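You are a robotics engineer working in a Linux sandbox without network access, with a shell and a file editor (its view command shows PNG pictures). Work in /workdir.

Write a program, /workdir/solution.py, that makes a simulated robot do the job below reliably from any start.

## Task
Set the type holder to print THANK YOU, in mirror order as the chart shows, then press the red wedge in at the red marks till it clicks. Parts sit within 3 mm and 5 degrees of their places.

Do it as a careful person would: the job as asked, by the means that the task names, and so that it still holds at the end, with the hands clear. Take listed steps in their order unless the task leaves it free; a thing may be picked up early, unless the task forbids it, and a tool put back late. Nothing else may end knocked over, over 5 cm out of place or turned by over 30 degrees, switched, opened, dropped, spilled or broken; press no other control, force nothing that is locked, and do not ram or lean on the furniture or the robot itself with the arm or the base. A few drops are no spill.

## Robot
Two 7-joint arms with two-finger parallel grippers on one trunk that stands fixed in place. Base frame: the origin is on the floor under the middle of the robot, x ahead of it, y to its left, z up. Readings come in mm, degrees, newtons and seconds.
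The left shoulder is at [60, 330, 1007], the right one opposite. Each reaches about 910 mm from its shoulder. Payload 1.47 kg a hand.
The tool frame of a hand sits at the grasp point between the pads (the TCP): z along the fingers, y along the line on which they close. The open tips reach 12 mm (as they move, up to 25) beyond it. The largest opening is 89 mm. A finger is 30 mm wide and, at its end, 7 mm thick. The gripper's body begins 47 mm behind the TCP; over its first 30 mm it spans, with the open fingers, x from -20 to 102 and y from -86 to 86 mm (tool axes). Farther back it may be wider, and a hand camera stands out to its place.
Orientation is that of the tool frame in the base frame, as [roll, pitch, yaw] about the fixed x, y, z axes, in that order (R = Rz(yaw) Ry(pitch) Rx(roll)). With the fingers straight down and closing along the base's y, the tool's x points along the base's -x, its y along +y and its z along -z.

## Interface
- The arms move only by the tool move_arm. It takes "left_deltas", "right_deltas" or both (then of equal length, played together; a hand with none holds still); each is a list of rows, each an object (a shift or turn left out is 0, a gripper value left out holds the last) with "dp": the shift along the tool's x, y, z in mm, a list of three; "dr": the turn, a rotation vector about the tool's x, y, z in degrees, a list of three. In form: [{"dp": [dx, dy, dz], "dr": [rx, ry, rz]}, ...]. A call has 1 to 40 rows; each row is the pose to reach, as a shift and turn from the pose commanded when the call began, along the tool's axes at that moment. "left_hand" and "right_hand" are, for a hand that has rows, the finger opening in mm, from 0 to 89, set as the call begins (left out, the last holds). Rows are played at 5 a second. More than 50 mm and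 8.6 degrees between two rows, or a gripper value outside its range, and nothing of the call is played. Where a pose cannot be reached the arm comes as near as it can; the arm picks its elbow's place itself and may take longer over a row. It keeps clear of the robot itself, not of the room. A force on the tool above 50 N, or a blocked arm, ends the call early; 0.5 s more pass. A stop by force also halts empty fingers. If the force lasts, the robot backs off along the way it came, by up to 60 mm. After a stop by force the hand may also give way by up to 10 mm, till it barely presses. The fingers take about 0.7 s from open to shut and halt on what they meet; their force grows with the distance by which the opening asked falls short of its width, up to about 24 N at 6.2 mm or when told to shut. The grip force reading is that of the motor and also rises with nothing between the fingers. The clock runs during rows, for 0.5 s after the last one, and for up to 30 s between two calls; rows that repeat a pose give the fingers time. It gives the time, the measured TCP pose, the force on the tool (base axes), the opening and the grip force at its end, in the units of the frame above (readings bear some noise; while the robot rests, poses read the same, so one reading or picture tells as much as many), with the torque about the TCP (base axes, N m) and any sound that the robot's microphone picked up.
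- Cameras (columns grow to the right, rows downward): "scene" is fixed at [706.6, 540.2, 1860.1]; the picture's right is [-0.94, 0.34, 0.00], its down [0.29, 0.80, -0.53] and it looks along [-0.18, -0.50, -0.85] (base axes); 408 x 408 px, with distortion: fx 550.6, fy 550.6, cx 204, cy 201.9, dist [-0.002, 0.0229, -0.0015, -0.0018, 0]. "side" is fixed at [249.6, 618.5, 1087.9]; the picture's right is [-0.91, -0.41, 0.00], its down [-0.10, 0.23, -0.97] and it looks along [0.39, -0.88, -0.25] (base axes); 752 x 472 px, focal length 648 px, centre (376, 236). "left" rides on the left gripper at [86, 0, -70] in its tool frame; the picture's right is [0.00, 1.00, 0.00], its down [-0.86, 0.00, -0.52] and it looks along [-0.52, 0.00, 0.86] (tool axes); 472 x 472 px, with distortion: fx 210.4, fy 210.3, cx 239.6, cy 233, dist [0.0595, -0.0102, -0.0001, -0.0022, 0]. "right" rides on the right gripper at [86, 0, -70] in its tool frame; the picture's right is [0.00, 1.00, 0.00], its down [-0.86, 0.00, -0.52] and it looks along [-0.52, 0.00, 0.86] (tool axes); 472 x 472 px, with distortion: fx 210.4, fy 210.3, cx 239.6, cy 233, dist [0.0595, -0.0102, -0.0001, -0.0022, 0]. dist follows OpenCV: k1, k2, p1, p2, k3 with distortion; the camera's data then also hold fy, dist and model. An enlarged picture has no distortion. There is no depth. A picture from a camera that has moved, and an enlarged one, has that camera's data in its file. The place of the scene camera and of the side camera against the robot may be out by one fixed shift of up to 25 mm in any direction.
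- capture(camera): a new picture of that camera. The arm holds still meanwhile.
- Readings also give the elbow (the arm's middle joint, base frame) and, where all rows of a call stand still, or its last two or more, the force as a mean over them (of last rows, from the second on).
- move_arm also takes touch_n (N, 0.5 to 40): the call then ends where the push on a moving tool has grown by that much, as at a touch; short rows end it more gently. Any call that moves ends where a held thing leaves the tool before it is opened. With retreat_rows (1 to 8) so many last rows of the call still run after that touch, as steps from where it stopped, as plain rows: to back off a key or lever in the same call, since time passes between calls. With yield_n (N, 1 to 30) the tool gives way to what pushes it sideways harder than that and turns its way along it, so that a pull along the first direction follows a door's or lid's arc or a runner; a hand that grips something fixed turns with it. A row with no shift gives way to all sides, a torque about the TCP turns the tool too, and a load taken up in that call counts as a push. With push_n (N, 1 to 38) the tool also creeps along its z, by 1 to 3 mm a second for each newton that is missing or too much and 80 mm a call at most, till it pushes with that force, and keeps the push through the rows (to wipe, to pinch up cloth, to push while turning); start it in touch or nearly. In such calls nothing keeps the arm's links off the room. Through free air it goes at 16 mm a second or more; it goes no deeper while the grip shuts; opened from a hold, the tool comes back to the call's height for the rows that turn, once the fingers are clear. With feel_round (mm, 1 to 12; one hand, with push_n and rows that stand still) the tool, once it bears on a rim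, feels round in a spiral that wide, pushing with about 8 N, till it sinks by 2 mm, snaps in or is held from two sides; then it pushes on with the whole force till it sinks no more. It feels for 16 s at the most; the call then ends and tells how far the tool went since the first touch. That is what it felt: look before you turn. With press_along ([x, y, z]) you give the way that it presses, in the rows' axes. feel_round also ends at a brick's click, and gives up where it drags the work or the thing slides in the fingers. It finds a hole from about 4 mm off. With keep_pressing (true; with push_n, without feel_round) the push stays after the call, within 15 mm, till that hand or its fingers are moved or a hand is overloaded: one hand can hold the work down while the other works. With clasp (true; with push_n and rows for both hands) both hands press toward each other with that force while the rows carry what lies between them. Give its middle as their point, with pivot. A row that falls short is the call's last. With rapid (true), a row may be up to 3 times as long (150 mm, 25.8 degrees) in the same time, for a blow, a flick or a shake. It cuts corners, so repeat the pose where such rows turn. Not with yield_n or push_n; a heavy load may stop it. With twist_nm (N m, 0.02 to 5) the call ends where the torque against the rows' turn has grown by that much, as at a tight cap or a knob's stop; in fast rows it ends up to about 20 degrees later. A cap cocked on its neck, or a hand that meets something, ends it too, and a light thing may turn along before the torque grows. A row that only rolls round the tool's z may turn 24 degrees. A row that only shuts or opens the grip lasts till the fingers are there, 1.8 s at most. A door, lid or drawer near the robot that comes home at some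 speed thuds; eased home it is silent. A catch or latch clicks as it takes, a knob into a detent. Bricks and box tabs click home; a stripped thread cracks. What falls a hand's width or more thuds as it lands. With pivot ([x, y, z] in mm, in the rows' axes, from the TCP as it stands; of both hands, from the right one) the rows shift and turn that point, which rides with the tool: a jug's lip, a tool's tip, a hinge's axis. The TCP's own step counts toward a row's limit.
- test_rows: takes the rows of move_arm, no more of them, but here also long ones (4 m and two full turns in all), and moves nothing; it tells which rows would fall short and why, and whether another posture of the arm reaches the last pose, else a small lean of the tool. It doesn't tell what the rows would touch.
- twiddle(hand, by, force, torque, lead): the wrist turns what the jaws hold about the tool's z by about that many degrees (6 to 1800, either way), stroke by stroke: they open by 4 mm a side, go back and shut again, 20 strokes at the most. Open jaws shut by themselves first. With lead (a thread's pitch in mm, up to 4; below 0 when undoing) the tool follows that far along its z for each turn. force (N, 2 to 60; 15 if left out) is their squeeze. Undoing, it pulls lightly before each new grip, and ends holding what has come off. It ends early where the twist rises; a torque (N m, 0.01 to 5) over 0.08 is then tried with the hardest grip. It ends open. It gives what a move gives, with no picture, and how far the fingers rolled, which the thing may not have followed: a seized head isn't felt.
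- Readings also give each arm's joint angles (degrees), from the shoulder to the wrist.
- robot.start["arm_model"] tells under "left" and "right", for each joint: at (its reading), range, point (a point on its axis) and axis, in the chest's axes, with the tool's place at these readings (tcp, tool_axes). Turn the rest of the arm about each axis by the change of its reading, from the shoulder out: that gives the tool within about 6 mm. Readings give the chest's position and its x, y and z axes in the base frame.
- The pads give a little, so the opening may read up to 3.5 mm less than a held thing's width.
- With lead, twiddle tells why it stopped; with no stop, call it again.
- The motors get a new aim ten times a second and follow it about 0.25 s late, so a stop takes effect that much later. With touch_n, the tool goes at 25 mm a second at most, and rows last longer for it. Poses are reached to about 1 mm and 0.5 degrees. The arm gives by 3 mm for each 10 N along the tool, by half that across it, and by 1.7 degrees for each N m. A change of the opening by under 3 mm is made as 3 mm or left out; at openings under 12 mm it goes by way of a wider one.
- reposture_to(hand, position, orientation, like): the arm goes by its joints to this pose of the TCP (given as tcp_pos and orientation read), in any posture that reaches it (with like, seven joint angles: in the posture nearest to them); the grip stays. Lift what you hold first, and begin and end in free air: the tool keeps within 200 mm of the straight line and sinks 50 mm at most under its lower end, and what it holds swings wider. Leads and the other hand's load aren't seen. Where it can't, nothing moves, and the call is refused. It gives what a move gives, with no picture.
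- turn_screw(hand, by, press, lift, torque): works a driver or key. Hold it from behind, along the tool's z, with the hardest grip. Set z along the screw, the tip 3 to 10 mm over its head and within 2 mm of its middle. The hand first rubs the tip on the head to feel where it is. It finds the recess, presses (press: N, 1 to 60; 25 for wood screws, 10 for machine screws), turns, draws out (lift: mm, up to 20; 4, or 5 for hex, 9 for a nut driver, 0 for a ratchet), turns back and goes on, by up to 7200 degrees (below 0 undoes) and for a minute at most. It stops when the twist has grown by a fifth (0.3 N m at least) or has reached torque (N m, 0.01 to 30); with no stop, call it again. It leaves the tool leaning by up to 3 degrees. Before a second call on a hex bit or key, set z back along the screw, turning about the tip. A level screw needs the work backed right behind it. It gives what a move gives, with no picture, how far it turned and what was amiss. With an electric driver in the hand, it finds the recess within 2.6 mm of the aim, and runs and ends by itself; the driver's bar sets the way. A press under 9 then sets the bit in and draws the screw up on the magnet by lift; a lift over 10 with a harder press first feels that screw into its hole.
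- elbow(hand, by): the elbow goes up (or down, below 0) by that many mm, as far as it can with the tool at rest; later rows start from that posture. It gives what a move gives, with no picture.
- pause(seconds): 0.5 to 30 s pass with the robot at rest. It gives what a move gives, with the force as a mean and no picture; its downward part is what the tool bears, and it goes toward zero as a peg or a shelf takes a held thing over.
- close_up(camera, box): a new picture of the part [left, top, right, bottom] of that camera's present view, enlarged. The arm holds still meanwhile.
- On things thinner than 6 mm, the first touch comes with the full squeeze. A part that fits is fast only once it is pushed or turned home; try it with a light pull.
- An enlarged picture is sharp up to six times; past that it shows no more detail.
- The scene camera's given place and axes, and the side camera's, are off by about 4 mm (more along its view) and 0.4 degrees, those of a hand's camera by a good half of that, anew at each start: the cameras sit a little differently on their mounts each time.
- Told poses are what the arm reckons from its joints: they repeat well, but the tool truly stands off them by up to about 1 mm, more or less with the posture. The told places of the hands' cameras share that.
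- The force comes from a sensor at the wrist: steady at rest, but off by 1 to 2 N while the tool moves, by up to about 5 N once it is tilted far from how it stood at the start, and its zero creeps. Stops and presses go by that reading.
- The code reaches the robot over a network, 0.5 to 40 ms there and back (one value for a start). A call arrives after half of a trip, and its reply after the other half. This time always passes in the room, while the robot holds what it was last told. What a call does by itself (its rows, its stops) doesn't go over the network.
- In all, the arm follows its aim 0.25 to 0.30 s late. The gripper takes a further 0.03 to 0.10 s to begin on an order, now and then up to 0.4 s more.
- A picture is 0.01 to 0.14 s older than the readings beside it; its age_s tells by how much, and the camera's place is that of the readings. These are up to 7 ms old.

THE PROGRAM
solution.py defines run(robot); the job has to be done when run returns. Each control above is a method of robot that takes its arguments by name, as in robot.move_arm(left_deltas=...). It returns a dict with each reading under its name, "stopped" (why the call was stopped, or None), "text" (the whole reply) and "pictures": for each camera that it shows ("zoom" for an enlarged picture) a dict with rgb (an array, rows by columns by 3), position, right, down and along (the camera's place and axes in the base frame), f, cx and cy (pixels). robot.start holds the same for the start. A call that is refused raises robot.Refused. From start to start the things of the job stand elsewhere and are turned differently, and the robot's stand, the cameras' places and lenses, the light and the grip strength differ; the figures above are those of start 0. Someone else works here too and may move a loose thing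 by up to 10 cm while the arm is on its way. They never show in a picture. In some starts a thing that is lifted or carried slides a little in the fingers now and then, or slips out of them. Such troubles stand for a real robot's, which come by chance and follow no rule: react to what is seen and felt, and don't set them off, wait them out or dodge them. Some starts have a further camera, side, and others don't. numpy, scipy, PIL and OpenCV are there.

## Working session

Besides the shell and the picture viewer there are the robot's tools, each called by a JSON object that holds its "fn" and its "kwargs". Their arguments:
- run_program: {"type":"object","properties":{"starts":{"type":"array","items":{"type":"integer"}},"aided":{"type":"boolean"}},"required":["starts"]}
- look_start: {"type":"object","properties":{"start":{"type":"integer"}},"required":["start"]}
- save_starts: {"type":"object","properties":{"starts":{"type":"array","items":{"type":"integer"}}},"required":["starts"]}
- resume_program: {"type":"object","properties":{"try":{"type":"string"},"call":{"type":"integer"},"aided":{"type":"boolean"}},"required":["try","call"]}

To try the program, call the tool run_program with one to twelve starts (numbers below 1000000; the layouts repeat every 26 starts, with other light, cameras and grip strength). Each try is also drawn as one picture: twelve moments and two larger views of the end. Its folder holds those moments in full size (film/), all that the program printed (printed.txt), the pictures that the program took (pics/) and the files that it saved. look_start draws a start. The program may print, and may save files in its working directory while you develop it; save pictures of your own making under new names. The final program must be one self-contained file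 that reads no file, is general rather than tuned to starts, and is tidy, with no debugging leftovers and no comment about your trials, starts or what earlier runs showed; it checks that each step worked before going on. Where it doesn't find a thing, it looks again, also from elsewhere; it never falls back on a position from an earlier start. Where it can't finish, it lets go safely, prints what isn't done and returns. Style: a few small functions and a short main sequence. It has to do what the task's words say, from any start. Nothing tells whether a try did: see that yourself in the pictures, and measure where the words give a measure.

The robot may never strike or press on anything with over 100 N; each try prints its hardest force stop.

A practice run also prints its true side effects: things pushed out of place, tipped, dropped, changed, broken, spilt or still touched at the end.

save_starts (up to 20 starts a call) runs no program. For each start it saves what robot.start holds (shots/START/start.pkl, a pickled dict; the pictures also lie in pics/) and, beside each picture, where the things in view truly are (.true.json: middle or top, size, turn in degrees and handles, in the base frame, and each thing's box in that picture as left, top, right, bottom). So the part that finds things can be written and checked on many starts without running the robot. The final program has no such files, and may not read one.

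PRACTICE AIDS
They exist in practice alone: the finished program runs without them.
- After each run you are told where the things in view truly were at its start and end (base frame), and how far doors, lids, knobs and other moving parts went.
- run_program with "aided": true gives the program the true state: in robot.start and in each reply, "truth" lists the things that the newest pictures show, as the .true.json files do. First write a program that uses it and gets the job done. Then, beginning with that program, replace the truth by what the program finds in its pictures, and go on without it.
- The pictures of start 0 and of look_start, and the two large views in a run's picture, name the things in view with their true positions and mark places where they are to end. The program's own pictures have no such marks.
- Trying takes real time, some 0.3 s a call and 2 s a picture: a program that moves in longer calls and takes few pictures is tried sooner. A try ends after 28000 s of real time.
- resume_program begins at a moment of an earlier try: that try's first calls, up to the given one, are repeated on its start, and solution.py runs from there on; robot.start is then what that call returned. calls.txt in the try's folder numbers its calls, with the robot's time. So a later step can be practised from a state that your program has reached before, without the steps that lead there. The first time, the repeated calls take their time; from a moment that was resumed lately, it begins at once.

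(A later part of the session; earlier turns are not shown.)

View /workdir/runs/015_start0/film.png

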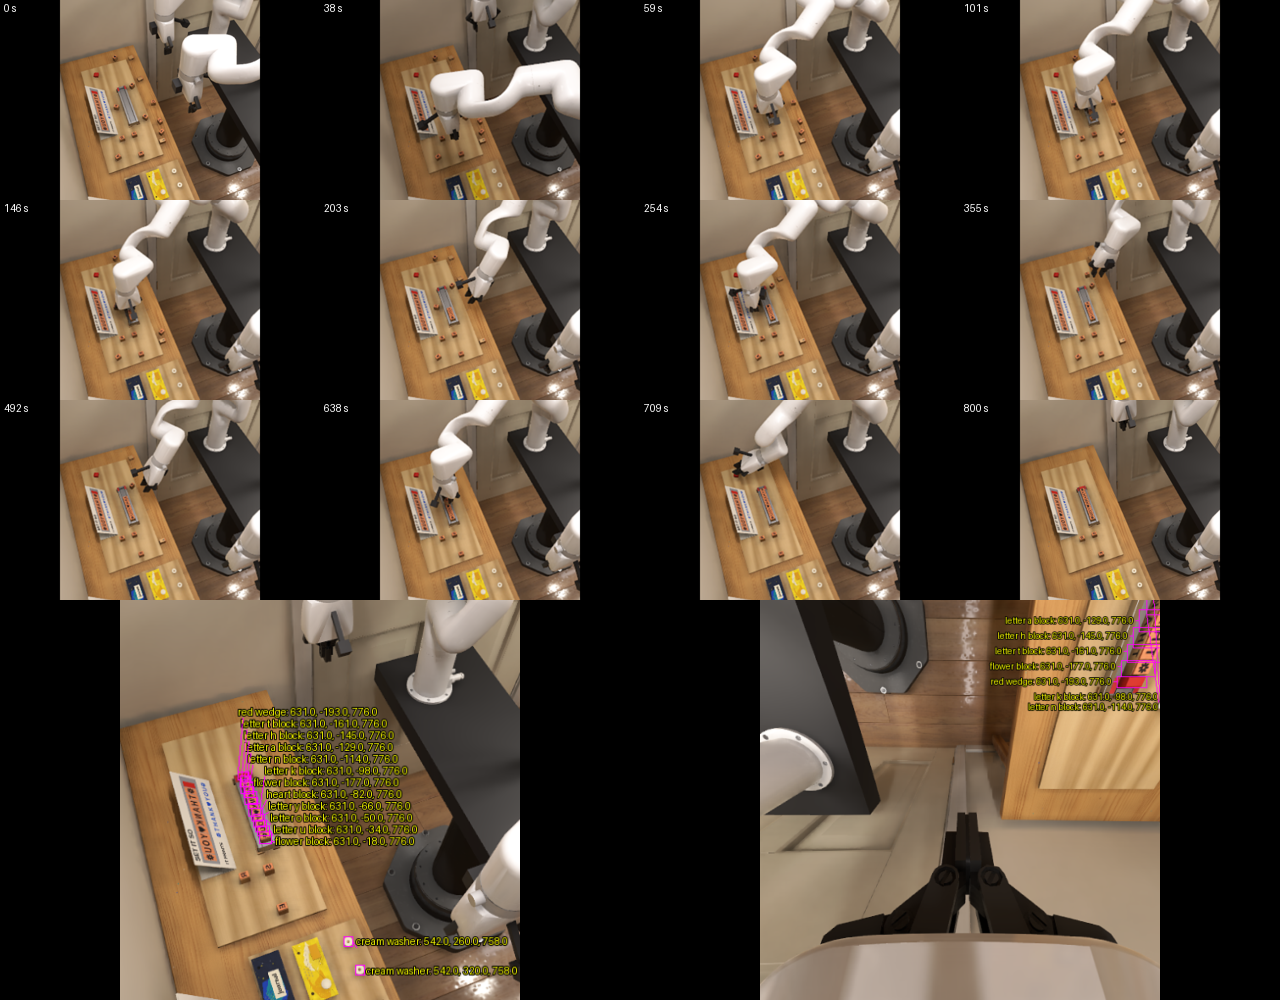

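```bash
cd /workdir; cp solution.py dev/keep.py; cat > solution.py <<'E'
def run(robot):
    def show(r): print(r['right_tcp_pos'],r['right_contact_force'],r['stopped'],[k for k in r if k not in ('text',) and not k.startswith(('left','right','chest'))],r['text'][-260:].replace('\n',' | ') if 'lick' in r['text'] else '')
    for F in (8,12,16,20,25,30):
        n=20
        r=robot.move_arm(right_deltas=[{'dp':[0,0,0.8*(i+1)]} for i in range(n)],touch_n=F); print(F,end=' '); show(r)
        if 'lick' in r['text']: print({k:v for k,v in r.items() if 'sound' in k}); 
    robot.move_arm(right_deltas=[{'dp':[0,0,-40]}]*3)
E
```

```text
(no output)
```

{"fn": "resume_program", "kwargs": {"try": "015_start0", "call": 499}}

```text
start 0: the program ran to its end; ended at 808 s after 7 calls; force stops 0; side effects: none; picture: runs/016_start0/film.png
truly, at the start (base frame, mm): flower block middle [578.0, -201.0, 762.0], turned -60.0 degrees; letter u block middle [516.0, 24.0, 753.0], turned 15.0 degrees; letter o block middle [511.0, -80.0, 753.0], turned -102.0 degrees; letter y block middle [528.0, 77.0, 753.0], turned -62.0 degrees; heart block middle [608.0, -407.0, 753.0], turned 126.0 degrees; letter k block middle [682.0, -110.0, 762.0], turned -119.0 degrees; letter n block middle [525.0, -238.0, 748.0], turned -54.0 degrees; letter a block middle [740.0, 126.0, 762.0], turned -72.0 degrees; letter h block middle [526.0, -386.0, 748.0], turned 4.0 degrees; letter t block middle [539.0, 118.0, 751.0], turned 89.0 degrees; flower block middle [573.0, -14.0, 762.0], turned -145.0 degrees; red wedge middle [727.0, -332.0, 755.0], turned -24.0 degrees; cream washer middle [542.0, 260.0, 758.0], turned -90.0 degrees; type holder middle [631.0, -105.0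, 761.0], turned -90.0 degrees; letter e block middle [646.0, 147.0, 762.0], turned -90.0 degrees; letter s block middle [646.0, 51.0, 762.0], turned -90.0 degrees
truly, at the end (base frame, mm): flower block middle [632.0, -177.0, 776.0], turned 90.0 degrees; letter u block middle [631.0, -34.0, 776.0], turned -90.0 degrees; letter o block middle [631.0, -50.0, 776.0], turned -90.0 degrees; letter y block middle [631.0, -66.0, 776.0], turned -90.0 degrees; heart block middle [631.0, -82.0, 776.0], turned -90.0 degrees; letter k block middle [631.0, -98.0, 776.0], turned -90.0 degrees; letter n block middle [631.0, -113.0, 776.0], turned -90.0 degrees; letter a block middle [631.0, -129.0, 776.0], turned -90.0 degrees; letter h block middle [632.0, -145.0, 776.0], turned -90.0 degrees; letter t block middle [632.0, -161.0, 776.0], turned -90.0 degrees; flower block middle [632.0, -18.0, 776.0], turned -90.0 degrees; red wedge middle [631.0, -193.0, 775.0], turned 91.0 degrees; type holder middle [631.0, -105.0, 761.0], turned -90.0 degrees; type board middle [676.0, -105.0, 747.0], turned -90.0 degrees; type chart middle [751.0, -105.0, 790.0], turned -90.0 degrees; letter s block middle [646.0, 51.0, 762.0], turned -90.0 degrees
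8 [632.2, -204.4, 812.8] [-0.5, -0.9, 0.9] stopped in row 7 (right hand): the force on the tool changed by as much as was asked; the commanded pose now lies on the row's line, as far along as the tool got ['stopped', 'time', 'stopped in row 7 (right hand)', 'pictures'] 
12 [632.6, -204.5, 812.6] [-0.7, -0.6, 1.1] stopped in row 12 (right hand): the force on the tool changed by as much as was asked; the commanded pose now lies on the row's line, as far along as the tool got ['stopped', 'time', 'stopped in row 12 (right hand)', 'pictures'] 
16 [632.2, -204.2, 811.6] [-0.2, -0.4, 0.4] stopped in row 15 (right hand): the force on the tool changed by as much as was asked; the commanded pose now lies on the row's line, as far along as the tool got ['stopped', 'time', 'heard', 'stopped in row 15 (right hand)', 'pictures'] 
20 [632.4, -204.0, 811.6] [0.0, -0.3, 0.8] stopped in row 17 (right hand): the force on the tool changed by as much as was asked; the commanded pose now lies on the row's line, as far along as the tool got ['stopped', 'time', 'stopped in row 17 (right hand)', 'pictures'] 
25 [632.0, -204.7, 811.6] [-1.4, -1.1, 2.0] stopped in row 19 (right hand): the force on the tool changed by as much as was asked; the commanded pose now lies on the row's line, as far along as the tool got ['stopped', 'time', 'stopped in row 19 (right hand)', 'pictures'] 
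30 [633.3, -205.5, 811.2] [-10.5, -4.9, 25.4] None ['stopped', 'time', 'pictures']
```

```bash
cd /workdir; cat > solution.py <<'E'
def run(robot):
    for F in (10,13,16):
        r=robot.move_arm(right_deltas=[{'dp':[0,0,0.6*(i+1)]} for i in range(25)],touch_n=F); print(F,r['right_tcp_pos'],r.get('heard'))
    r=robot.move_arm(right_deltas=[{'dp':[0,0,-40]}]*3); print(r.get('heard'))
E
```

```text
(no output)
```

{"fn": "resume_program", "kwargs": {"try": "015_start0", "call": 499}}

```text
start 0: the program ran to its end; ended at 798 s after 4 calls; force stops 0; side effects: none; picture: runs/017_start0/film.png
truly, at the start (base frame, mm): flower block middle [578.0, -201.0, 762.0], turned -60.0 degrees; letter u block middle [516.0, 24.0, 753.0], turned 15.0 degrees; letter o block middle [511.0, -80.0, 753.0], turned -102.0 degrees; letter y block middle [528.0, 77.0, 753.0], turned -62.0 degrees; heart block middle [608.0, -407.0, 753.0], turned 126.0 degrees; letter k block middle [682.0, -110.0, 762.0], turned -119.0 degrees; letter n block middle [525.0, -238.0, 748.0], turned -54.0 degrees; letter a block middle [740.0, 126.0, 762.0], turned -72.0 degrees; letter h block middle [526.0, -386.0, 748.0], turned 4.0 degrees; letter t block middle [539.0, 118.0, 751.0], turned 89.0 degrees; flower block middle [573.0, -14.0, 762.0], turned -145.0 degrees; red wedge middle [727.0, -332.0, 755.0], turned -24.0 degrees; cream washer middle [542.0, 260.0, 758.0], turned -90.0 degrees; type holder middle [631.0, -105.0, 761.0], turned -90.0 degrees; letter e block middle [646.0, 147.0, 762.0], turned -90.0 degrees; letter s block middle [646.0, 51.0, 762.0], turned -90.0 degrees
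truly, at the end (base frame, mm): flower block middle [632.0, -177.0, 776.0], turned 90.0 degrees; letter u block middle [631.0, -34.0, 776.0], turned -90.0 degrees; letter o block middle [631.0, -50.0, 776.0], turned -90.0 degrees; letter y block middle [631.0, -66.0, 776.0], turned -90.0 degrees; heart block middle [631.0, -82.0, 776.0], turned -90.0 degrees; letter k block middle [631.0, -98.0, 776.0], turned -90.0 degrees; letter n block middle [631.0, -114.0, 776.0], turned -90.0 degrees; letter a block middle [631.0, -129.0, 776.0], turned -90.0 degrees; letter h block middle [631.0, -145.0, 776.0], turned -90.0 degrees; letter t block middle [632.0, -161.0, 776.0], turned -90.0 degrees; flower block middle [631.0, -18.0, 776.0], turned -90.0 degrees; red wedge middle [631.0, -193.0, 775.0], turned 91.0 degrees; type holder middle [631.0, -105.0, 761.0], turned -90.0 degrees; type board middle [676.0, -105.0, 747.0], turned -90.0 degrees; type chart middle [751.0, -105.0, 790.0], turned -90.0 degrees; letter s block middle [646.0, 51.0, 762.0], turned -90.0 degrees
10 [632.3, -204.4, 812.8] None
13 [632.5, -204.5, 812.7] None
16 [632.2, -204.3, 811.6] snap
None
```

```bash
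cd /workdir; ls; ls src dev runs; wc -l src/*.py; cat dev/build.sh; cat src/a_geom.py src/b_parts.py
```

```text
dev
pics
runs
shots
solution.py
src
start0
v
dev:
base.py
build.sh
cal1.pkl
cal1.py
e1.py
e2.py
e3.py
e4.py
e5.py
f1.py
keep.py
kin.py
lay.py
lib.py
m.py
mont.py
o1.py
show.py
showcal.py
summ.py
t1.py
t10.pkl
t10.py
t11.py
t12.py
t13.py
t14.py
t15.py
t16.py
t17.py
t18.py
t2.py
t3.py
t4.py
t5.py
t6.py
t7.py
t8.py
t9.py
truth.py
util.py
x_collect.py
x_log.py

runs:
003_start0
004_start0
005_start0
006_start0
007_start0
008_start1
008_start14
008_start23
008_start29
008_start4
008_start41
009_start0
010_start0
011_start117
011_start144
011_start160
011_start197
011_start224
011_start252
011_start283
011_start43
011_start58
011_start85
012_start0
013_start0
014_start0
015_start0
016_start0
017_start0

src:
a_geom.py
b_parts.py
c_view.py
d_arm.py
e_find.py
f_read.py
g_bench.py
h_plan.py
i_handle.py
  106 src/a_geom.py
   40 src/b_parts.py
  106 src/c_view.py
  199 src/d_arm.py
   95 src/e_find.py
   48 src/f_read.py
  168 src/g_bench.py
  107 src/h_plan.py
  181 src/i_handle.py
 1050 total
#!/bin/bash
cd /workdir; cat src/[a-z]_*.py "$@" > solution.py; python3 -c "import ast;ast.parse(open('solution.py').read())"; wc -l solution.py
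"""Set the type holder to print THANK YOU and lock the line with the red wedge.

Lengths are mm, angles degrees, poses 4x4 matrices in the base frame. A piece's frame sits at its
middle, with x along the line of type and z toward its printing face (the wedge: toward its head).
The holder's frame sits at the middle of its top, with x toward the red marks.
"""
import functools
import itertools

import cv2
import numpy as np
from numpy.linalg import inv, norm
from scipy.spatial import ConvexHull
from scipy.spatial.transform import Rotation


class Trouble(Exception):
    """A step did not work."""


# ---------------------------------------------------------------- geometry

def frame(axes, origin):
    T = np.eye(4)
    T[:3, :3], T[:3, 3] = axes, origin
    return T


def pose(x=0, y=0, z=0, yaw=0, pitch=0, roll=0):
    return frame(Rotation.from_euler('xyz', [roll, pitch, yaw], degrees=True).as_matrix(), [x, y, z])


def apply(T, points):
    return np.asarray(points, float) @ T[:3, :3].T + T[:3, 3]


def unit(v):
    return v / (norm(v, axis=-1, keepdims=True) + 1e-9)


def turn_of(T):
    return Rotation.from_matrix(T[:3, :3]).as_rotvec(degrees=True)


def yaw_of(T):
    return np.degrees(np.arctan2(T[1, 0], T[0, 0]))


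def grid(*ticks):
    return np.array(list(itertools.product(*ticks)), float)


def spread(low, high, step):
    return np.linspace(low, high, int(np.ceil(norm(np.subtract(high, low)) / step)) + 1)


def skin(spans, step):
    """Points all over the surface of a box."""
    points = grid(*(spread(low, high, step) for low, high in spans))
    return points[np.isclose(points[:, :, None], spans).any((1, 2))]


class Solid:
    """A convex body, given by its corners."""

    def __init__(self, *corners):
        self.corners = np.vstack(corners)
        self.planes = np.unique(ConvexHull(self.corners).equations.round(6), axis=0)

    def moved(self, T):
        return Solid(apply(T, self.corners))

    def heights(self, points):
        """How far the points lie outside each face."""
        return points @ self.planes[:, :3].T + self.planes[:, 3]

    def distance(self, points):
        return self.heights(points).max(-1)

    def hides(self, eye, points):
        """Whether the lines of sight to the points pass through the body."""
        first, last = self.heights(eye) + 0.05, self.heights(points) + 0.05
        crossing = first / (first - last + 1e-9)
        enters = np.where(first > last, crossing, 0).max(-1)
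        leaves = np.where(first < last, crossing, 1).min(-1)
        return np.maximum(enters, 0) < np.minimum(leaves, 1)

    def edges(self):
        """Points along the edges, each with its edge's direction."""
        on_face, rows = abs(self.heights(self.corners)) < 0.01, []
        for a, b in itertools.combinations(on_face.T, 2):
            if (a & b).sum() == 2:
                start, end = self.corners[a & b]
                rows += [(point, unit(end - start)) for point in spread(start, end, 1.5)[1:-1]]
        return np.array(rows)


def box(*spans):
    return Solid(grid(*spans))


def outline(solids, eye):
    """The edge points of a group of solids that can be seen from the eye."""
    edges = np.vstack([solid.edges for solid in solids])
    return edges[~np.any([solid.hides(eye, edges[:, 0]) for solid in solids], axis=0)]


# ---------------------------------------------------------------- the parts

HOLDER_TOP = 773
BOARD_TOP, TABLE_TOP, CHANNEL_FLOOR = -24, -33, -10
BOARD = box((-280, 280), (-75, 165), (TABLE_TOP, BOARD_TOP))
HOLDER = box((-104, 104), (-21, 21), (BOARD_TOP, 0))
HOLDER_WALLS = [box((-104, 104), (-21, 21), (BOARD_TOP, CHANNEL_FLOOR)),
                *(box((-104, 104), span, (BOARD_TOP, 0)) for span in ((-21, -11.4), (11.4, 21))),
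                *(box(span, (-21, 21), (BOARD_TOP, 0)) for span in ((-104, -94), (94, 104)))]
RED_MARKS = [box((82, 102), (side * 13.7, side * 20.7), (-1, 0.1)) for side in (-1, 1)]
HOLDER_RIM = np.vstack([solid.edges[solid.edges[:, 0, 2] > -0.01] for solid in (HOLDER, *RED_MARKS)])
CHART = Solid(grid((-125, 125), (80, 160), [BOARD_TOP]), grid((-125, 125), [160], [58]))
TABLE = box((-900, 366), (-146, 259), (-100, TABLE_TOP))
NEIGHBOUR = [box((-900, -323), (-125, 215), (TABLE_TOP, -15)), box((-900, -338), (-110, 200), (TABLE_TOP, -8)),
             box((-900, -425), (100, 259), (TABLE_TOP, 260))]
WALLS = [box((375, 900), (-900, 900), (-800, 900)), box((-900, 900), (268, 900), (-800, 900))]
DOWNWARD = pose(roll=180)


class Shape:
    """A kind of loose piece: its size, and its solids, of which the last is the brightly coloured one."""

    def __init__(self, size, *solids):
        self.size, self.solids = np.array(size), solids
        self.hull = Solid(*(solid.corners for solid in solids))
        self.points = np.vstack([self.hull.corners, self.hull.edges[::2, 0]])

    def outline(self, eye):
        return outline(self.solids, eye)


BLOCK = Shape((16, 22, 27), box((-7.8, 7.8), (-10.85, 10.85), (-13.4, 10.4)), box((-7, 7), (-10, 10), (10.2, 13.5)))
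WEDGE = Shape((12, 22, 24), Solid(grid((-6, 6), (-11, 11), (-5, 11.6)), grid((-3.5, 3.5), (-10, 10), [-12])))

LINE = ['flower', 'U', 'O', 'Y', 'heart', 'K', 'N', 'A', 'H', 'T', 'flower']
SIGNS = sorted({*LINE, 'E', 'R', 'S'})
SLOTS = [pose(-86 + 16 * index, 0, CHANNEL_FLOOR + 13.5) for index in range(len(LINE))]
WEDGE_SLOT = pose(88, 0, CHANNEL_FLOOR + 12)
```

```bash
cd /workdir; cat src/c_view.py src/d_arm.py
```

```text
# ---------------------------------------------------------------- pictures

class View:
    """An enlarged picture, in log colours, with its camera's pose."""

    def __init__(self, picture, correction=np.eye(4)):
        self.colours = np.log(cv2.GaussianBlur(picture['rgb'].astype(np.float32), (0, 0), 0.8) + 6)
        self.axes = np.array([picture['right'], picture['down'], picture['along']]) @ correction[:3, :3].T
        self.eye = apply(correction, picture['position'])
        self.focal, self.centre = picture['f'], np.array([picture['cx'], picture['cy']])

    def pixels(self, points):
        local = (points - self.eye) @ self.axes.T
        return self.centre + self.focal * local[..., :2] / np.maximum(local[..., 2:], 1e-3)

    def scale(self, point):
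        """Pixels to the millimetre at a point."""
        return self.focal / ((point - self.eye) @ self.axes[2])

    def shows(self, points):
        pixels = self.pixels(points)
        return ((pixels > 2) & (pixels < self.colours.shape[0] - 3)).all(-1)

    def on_level(self, pixel, height):
        ray = np.append((pixel - self.centre) / self.focal, 1) @ self.axes
        return self.eye + ray * (height - self.eye[2]) / ray[2]

    def sample(self, points):
        """The colours at a table of points."""
        return cv2.remap(self.colours, self.pixels(points).astype(np.float32), None, cv2.INTER_LINEAR,
                         borderMode=cv2.BORDER_REPLICATE)

    def flatten(self, T, xs, ys):
        """The picture as it would lie on the xy plane of the frame T."""
        return self.sample(apply(T, np.dstack(np.broadcast_arrays(xs[None, :], ys[:, None], 0))))


def warmth(colours):
    return colours[..., 0] - colours[..., 2]


def redness(colours):
    """Below zero for wood, near zero for grey and for the printing pads, far above for red."""
    return colours[..., 0] - 2 * colours[..., 1] + colours[..., 2]


def edge_offsets(view, points, along, reach):
    """For points on edges: the way across the edge, how far that way the colours step, and how clearly."""
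    across, offsets = unit(np.cross(points - view.eye, along)), np.linspace(-reach, reach, 21)
    probes, half = points[:, None] + offsets[:, None] * across[:, None], max(0.3, reach / 6) * across[:, None]
    steps = norm(sum(view.sample(probes + slide + half) - view.sample(probes + slide - half)
                     for slide in np.multiply.outer((-0.5, 0, 0.5), along[:, None])), axis=-1) / 3
    peaks = (steps / (steps.max(1, keepdims=True) + 1e-6) * np.exp(-0.5 * (offsets / reach) ** 2)) ** 12
    return across, peaks @ offsets / (peaks.sum(1) + 1e-12), np.minimum(np.ptp(steps, axis=1) / 0.12, 1)


def fit_edges(view, edges_from, T, freedoms, reaches, blinds=()):
    """Pull a model onto the edges in a view. Returns the share of its edges that were found, and its pose.

    edges_from(eye) gives the model's edge points that face the eye, and the blinds may hide some of these.
    The rows of freedoms are the motions (shift, turn) that the model may make.
    """
    for reach in reaches:
        edges = edges_from(apply(inv(T), view.eye))
        points = apply(T, edges[:, 0])
        seen = np.all([view.shows(points), *(~blind.hides(view.eye, points) for blind in blinds)], axis=0)
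        if seen.sum() < 20:
            return 0, T
        across, offsets, weights = edge_offsets(view, points[seen], edges[seen, 1] @ T[:3, :3].T, reach)
        rows, motion = np.hstack([across, np.cross(points[seen] - T[:3, 3], across)]) @ freedoms.T, np.zeros(len(freedoms))
        for scale in (1, 0.7, 0.5):
            trust = weights / (1 + ((offsets - rows @ motion) / (scale * reach)) ** 2) ** 2
            motion = np.linalg.solve((rows.T * trust) @ rows + 0.05 * np.eye(len(motion)), (rows.T * trust) @ offsets)
        shift, turn = np.split(motion @ freedoms, 2)
        T = frame(Rotation.from_rotvec(turn).as_matrix() @ T[:3, :3], T[:3, 3] + shift)
    return trust.mean(), T


def best(scored):
    return max(scored, key=lambda entry: entry[0])


GOOD_FIT = 0.6
SLIDING, TUMBLING = np.eye(6)[[0, 1, 5]], np.eye(6)[[0, 1, 3, 4, 5]]


def shifts_and_turn(axis):
    return np.vstack([np.eye(6)[:3], np.append((0, 0, 0), axis)])


def match_holder(view, guess, reach, step, yaws):
    """Search a picture for the holder's colours: grey on wood, with two red marks. Returns a score and a pose."""
    xs, ys = np.arange(-124, 125, step), np.arange(-44, 45, step)
    plan = np.dstack(np.broadcast_arrays(xs[None, :], ys[:, None], -0.5))
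    model = np.where((HOLDER.distance(plan) < 0)[..., None], (0.2, 0), (1, -0.3))
    model[np.any([mark.distance(plan) < 0 for mark in RED_MARKS], axis=0)] = (1.2, 1.2)
    found = []
    for yaw in yaws:
        T = guess @ pose(yaw=yaw)
        colours = view.flatten(T, np.arange(-124 - reach, 125 + reach, step), np.arange(-44 - reach, 45 + reach, step))
        tones = np.dstack([warmth(colours), redness(colours)]).clip(-0.5, 1.2)
        _, score, _, place = cv2.minMaxLoc(cv2.matchTemplate(tones, model.astype(np.float32), cv2.TM_CCOEFF_NORMED))
        found.append((score, T @ pose(*(np.array(place) * step - reach))))
    return best(found)


# ---------------------------------------------------------------- the arms

CAMERA = pose(86, 0, -70) @ frame([[0, -0.856, -0.517], [1, 0, 0], [0, -0.517, 0.856]], 0)
HAND_BODY = np.vstack([skin(spans, 12) for spans in (
    ((-26, 26), (-51, 51), (-75, -46)), ((-37, 37), (-51, 51), (-150, -75)), ((-56, -32), (-16, 16), (-122, -83)),
    ((75, 104), (-13, 13), (-100, -68)), ((104, 110), (-13, 13), (-92, -80)), ((37, 75), (-6, 6), (-125, -100)))])
NO_LOAD = np.zeros((0, 3))


def tip_length(opening):
    return np.interp(opening, (0, 22, 32, 45, 60, 89), (24.3, 25, 24.8, 23.3, 21.3, 12))


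@functools.cache
def finger_points(opening):
    inner, tip = opening / 2, tip_length(opening)
    finger = np.vstack([skin(((-15, 15), (inner, inner + 7.4), (tip - 44, tip)), 4),
                        skin(((-8.5, 8.5), (inner + 7, inner + 13), (tip - 44, tip - 10)), 5),
                        skin(((-13, 13), (inner, inner + 30), (tip - 60, tip - 44)), 8),
                        skin(((-13, 13), (inner + 30, inner + 52), (tip - 85, tip - 58)), 8)])
    return np.vstack([finger, finger * (1, -1, 1)])


def gap(points, solids):
    return np.min([solid.distance(points) for solid in solids], axis=0)


def hand_gap(T, opening, solids):
    """The room left round the hand; its body is given 6 mm more than the fingers."""
    return min(gap(apply(T, finger_points(opening)), solids).min(), gap(apply(T, HAND_BODY), solids).min() - 6)


class Arm:
    """One arm with its gripper and its camera."""

    def __init__(self, robot, side, bench):
        self.robot, self.side, self.bench = robot, side, bench
        model = robot.start['arm_model'][side]
        chest = frame(np.transpose(robot.start['chest axes']), robot.start['chest position'])
        self.stance, self.limits = np.array(model['at']), np.array(model['range'])
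        self.pivots, self.axes = apply(chest, model['point']), unit(np.array(model['axis']) @ chest[:3, :3].T)
        self.stance_tool = chest @ frame(np.transpose(model['tool_axes']), model['tcp'])
        self.rest = pose(*self.pivots[0] + (330, 50, 20), yaw=90) @ DOWNWARD
        self.mount_error, self.calibrated, self.loaded = np.eye(4), False, False
        self.read(robot.start)
        self.aim = self.tool

    def read(self, reply):
        angles = Rotation.from_euler('xyz', reply[f'{self.side}_orientation'], degrees=True)
        self.tool = frame(angles.as_matrix(), reply[f'{self.side}_tcp_pos'])
        self.joints = np.array(reply[f'{self.side}_joint angles'])
        self.opening = reply[f'{self.side}_grip_width']
        self.force = np.array(reply[f'{self.side}_contact_force'])
        return reply

    def chain(self, joints):
        """For rows of joint angles: the tool poses, and each joint's point and axis."""
        T, pivots, axes = np.tile(np.eye(4), (len(joints), 1, 1)), [], []
        for pivot, axis, angles in zip(self.pivots, self.axes, (joints - self.stance).T):
            pivots.append(T[:, :3, :3] @ pivot + T[:, :3, 3])
            axes.append(T[:, :3, :3] @ axis)
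            step = np.tile(np.eye(4), (len(joints), 1, 1))
            step[:, :3, :3] = Rotation.from_rotvec(np.outer(angles, axis), degrees=True).as_matrix()
            step[:, :3, 3] = pivot - step[:, :3, :3] @ pivot
            T = T @ step
        return T @ self.stance_tool, np.stack(pivots, 1), np.stack(axes, 1)

    def solve(self, T, swings=(0, 20, -20, 40, -40)):
        """The joint angles that reach T, for several swings of the elbow."""
        offset = T[:3, 3] - 150 * T[:3, 2] - self.pivots[0]
        bearing = np.degrees(np.arctan2(offset[1], offset[0])) * self.axes[0, 2]
        joints, moving = np.array([[bearing, 10, swing, 100, 0, 60, 0] for swing in swings], float), [0, 1, 3, 4, 5, 6]
        for _ in range(30):
            tools, pivots, axes = self.chain(joints)
            turns = Rotation.from_matrix(T[:3, :3] @ tools[:, :3, :3].transpose(0, 2, 1)).as_rotvec()
            error = np.hstack([(T[:3, 3] - tools[:, :3, 3]) / 300, turns])
            reached = norm(error, axis=1) < 1e-3
            if reached.all():
                break
            J = np.dstack([np.cross(axes, tools[:, None, :3, 3] - pivots) / 300, axes])[:, moving]
            step = np.linalg.solve(J @ J.transpose(0, 2, 1) + 2e-3 * np.eye(6), J @ error[..., None])[..., 0]
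            joints[:, moving] += np.degrees(step / np.maximum(1, abs(step).max(1, keepdims=True) / 0.5))
        joints = (joints + 180) % 360 - 180
        in_range = ((joints > self.limits[:, 0] + 6) & (joints < self.limits[:, 1] - 6)).all(1)
        return joints[reached & in_range & (joints[:, 3] > 40) & (abs(joints[:, 5]) > 10)]

    def limb_gap(self, joints):
        """For rows of joint angles: the room left round elbow, forearm and wrist, taken as a string of balls."""
        tools, pivots, axes = self.chain(joints)
        outward = np.sign(self.pivots[0, 1]) * axes
        elbow, wrist, flange = pivots[:, 3], pivots[:, 5], tools[:, :3, 3] - 160 * tools[:, :3, 2]
        balls = [(elbow, 62), (elbow + 75 * outward[:, 3], 62), (wrist, 48), (wrist + 62 * outward[:, 5], 47),
                 (flange, 50), (flange - 50 * tools[:, :3, 2], 44), (flange - 95 * tools[:, :3, 2], 46),
                 (0.3 * elbow + 0.7 * wrist + 55 * outward[:, 5], 52), (0.6 * elbow + 0.4 * wrist, 75)]
        return np.min([gap(centres, self.bench.fixtures) - radius for centres, radius in balls], axis=0)

    def posture(self, T):
        """Joint angles that reach T with the arm clear of the room, or None."""
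        joints = self.solve(T)
        if len(joints):
            room = self.limb_gap(joints)
            if room.max() > 5:
                return joints[np.argmax(np.minimum(room, 30))]
        return None

    def is_free(self, joints, solids, load):
        """Whether a sweep through these postures keeps arm, hand and load clear, or takes them no closer."""
        carried = np.vstack([finger_points(round(self.opening)), HAND_BODY, load])
        swept = np.array([apply(T, carried) for T in self.chain(joints)[0]])
        rooms = self.limb_gap(joints) + 3, gap(swept, solids).min(1)
        return all(room.min() > min(5, room[0] - 1) for room in rooms)

    def route(self, goal, load=NO_LOAD):
        """Postures that lead to the goal in free sweeps of the joints, directly or over raised points; or none."""
        last, solids = self.posture(goal), self.bench.solids()

        def raised(T):
            inward = unit((self.rest - T)[:3, 3] * (1, 1, 0))
            return [pose(z=45) @ T, pose(*40 * inward + (0, 0, 110)) @ T, pose(*130 * inward + (0, 0, 130)) @ T]

        @functools.cache
        def stop(index):
            return self.joints if index < 0 else last if index == len(vias) else self.posture(vias[index])

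        @functools.cache
        def free(a, b):
            return stop(b) is not None and self.is_free(spread(stop(a), stop(b), 3), solids, load)

        vias = [self.aim, *raised(self.aim), self.rest, *raised(goal)[::-1]]
        for count in range(5):
            for chosen in itertools.combinations(range(len(vias)), count):
                stops = (-1, *chosen, len(vias))
                if all(free(a, b) for a, b in itertools.pairwise(stops)):
                    return [stop(index) for index in stops]
        return []

    def travel(self, goal, load=NO_LOAD):
        """Go to a pose through free air; with a load, in short and therefore slow stages."""
        stages = []
        for a, b in itertools.pairwise(self.route(goal, load)):
            length = norm(np.diff(self.chain(spread(a, b, 10))[0][:, :3, 3], axis=0), axis=1).sum()
            stages += list(np.linspace(a, b, 2 + int(length / (120 if len(load) else 300)))[1:])
        if not stages:
            raise Trouble('there is no free way to a pose')
        for joints, T in zip(stages, [*self.chain(np.array(stages))[0][:-1], goal]):
            try:
                reply = self.read(self.robot.reposture_to(
                    hand=self.side, position=T[:3, 3].tolist(), like=joints.tolist(),
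                    orientation=Rotation.from_matrix(T[:3, :3]).as_euler('xyz', degrees=True).tolist()))
            except self.robot.Refused as refusal:
                raise Trouble(f'a move was refused: {refusal}') from None
            self.aim = self.tool if reply['stopped'] else T
            if reply['stopped']:
                raise Trouble(reply['stopped'])

    def glide(self, goal, step=20, opening=None, hold=2, **options):
        """Move in a straight line, step mm to a row, then hold still for some rows."""
        change = inv(self.aim) @ goal
        shift, turn = change[:3, 3], turn_of(change)
        count = min(38, max(1, int(np.ceil(max(norm(shift) / step, norm(turn) / 6)))))
        rows = [{'dp': (shift * share).tolist(), 'dr': (turn * share).tolist()}
                for share in np.minimum(np.arange(1, count + hold + 1) / count, 1)]
        if opening is not None:
            options[f'{self.side}_hand'] = float(opening)
        reply = self.read(self.robot.move_arm(**{f'{self.side}_deltas': rows}, **options))
        self.aim = self.tool if reply['stopped'] else goal
        return reply

    def grip(self, opening):
        self.glide(self.aim, opening=opening, hold=4)

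    def picture(self, left, top, size):
        picture = self.robot.close_up(camera=self.side, box=[left, top, left + size, top + size])['pictures']['zoom']
        return View(picture, self.tool @ self.mount_error @ inv(self.tool))

    def close_up(self, point, radius):
        """An enlarged picture of the ball round a point."""
        lens = self.robot.start['pictures'][self.side]
        local = apply(inv(self.tool @ self.mount_error @ CAMERA), point)
        slant = local[:2] / local[2]
        middle = (lens['cx'], lens['cy']) + lens['f'] * slant * (1 + lens['dist'][0] * slant @ slant)
        size = int(np.clip(2 * radius * lens['f'] * norm(local) / local[2] ** 2, 78, 472))
        return self.picture(*np.clip(middle - size / 2, 0, 472 - size).astype(int).tolist(), size)

    def calibrate(self):
        """Find the camera's true place on its mount from the edges of the open fingertips, unless that is done."""
        if not self.calibrated:
            inner = self.opening / 2
            marks = np.array([(point * (1, side, 1), way) for side in (-1, 1) for start, end, way in (
                ((15, inner + 7.4, 4), (15, inner + 7.4, 16), (0, 0, 1)),
                ((15, inner + 3, 18.9), (15, inner + 6.5, 18.9), (0, 1, 0))) for point in np.linspace(start, end, 12)])
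            view = self.close_up(apply(self.tool, (15, 0, 12)), 48)
            share, seen = best(fit_edges(view, lambda eye: marks, self.tool @ pose(y=y), shifts_and_turn(view.axes[2]),
                                         (5, 4, 3, 1.5, 0.8, 0.6)) for y in (0, -3, 3))
            if share > 0.7 and norm((seen - self.tool)[:3, 3]) < 9:
                self.mount_error, self.calibrated = inv(seen) @ self.tool, True
        return self.calibrated
```

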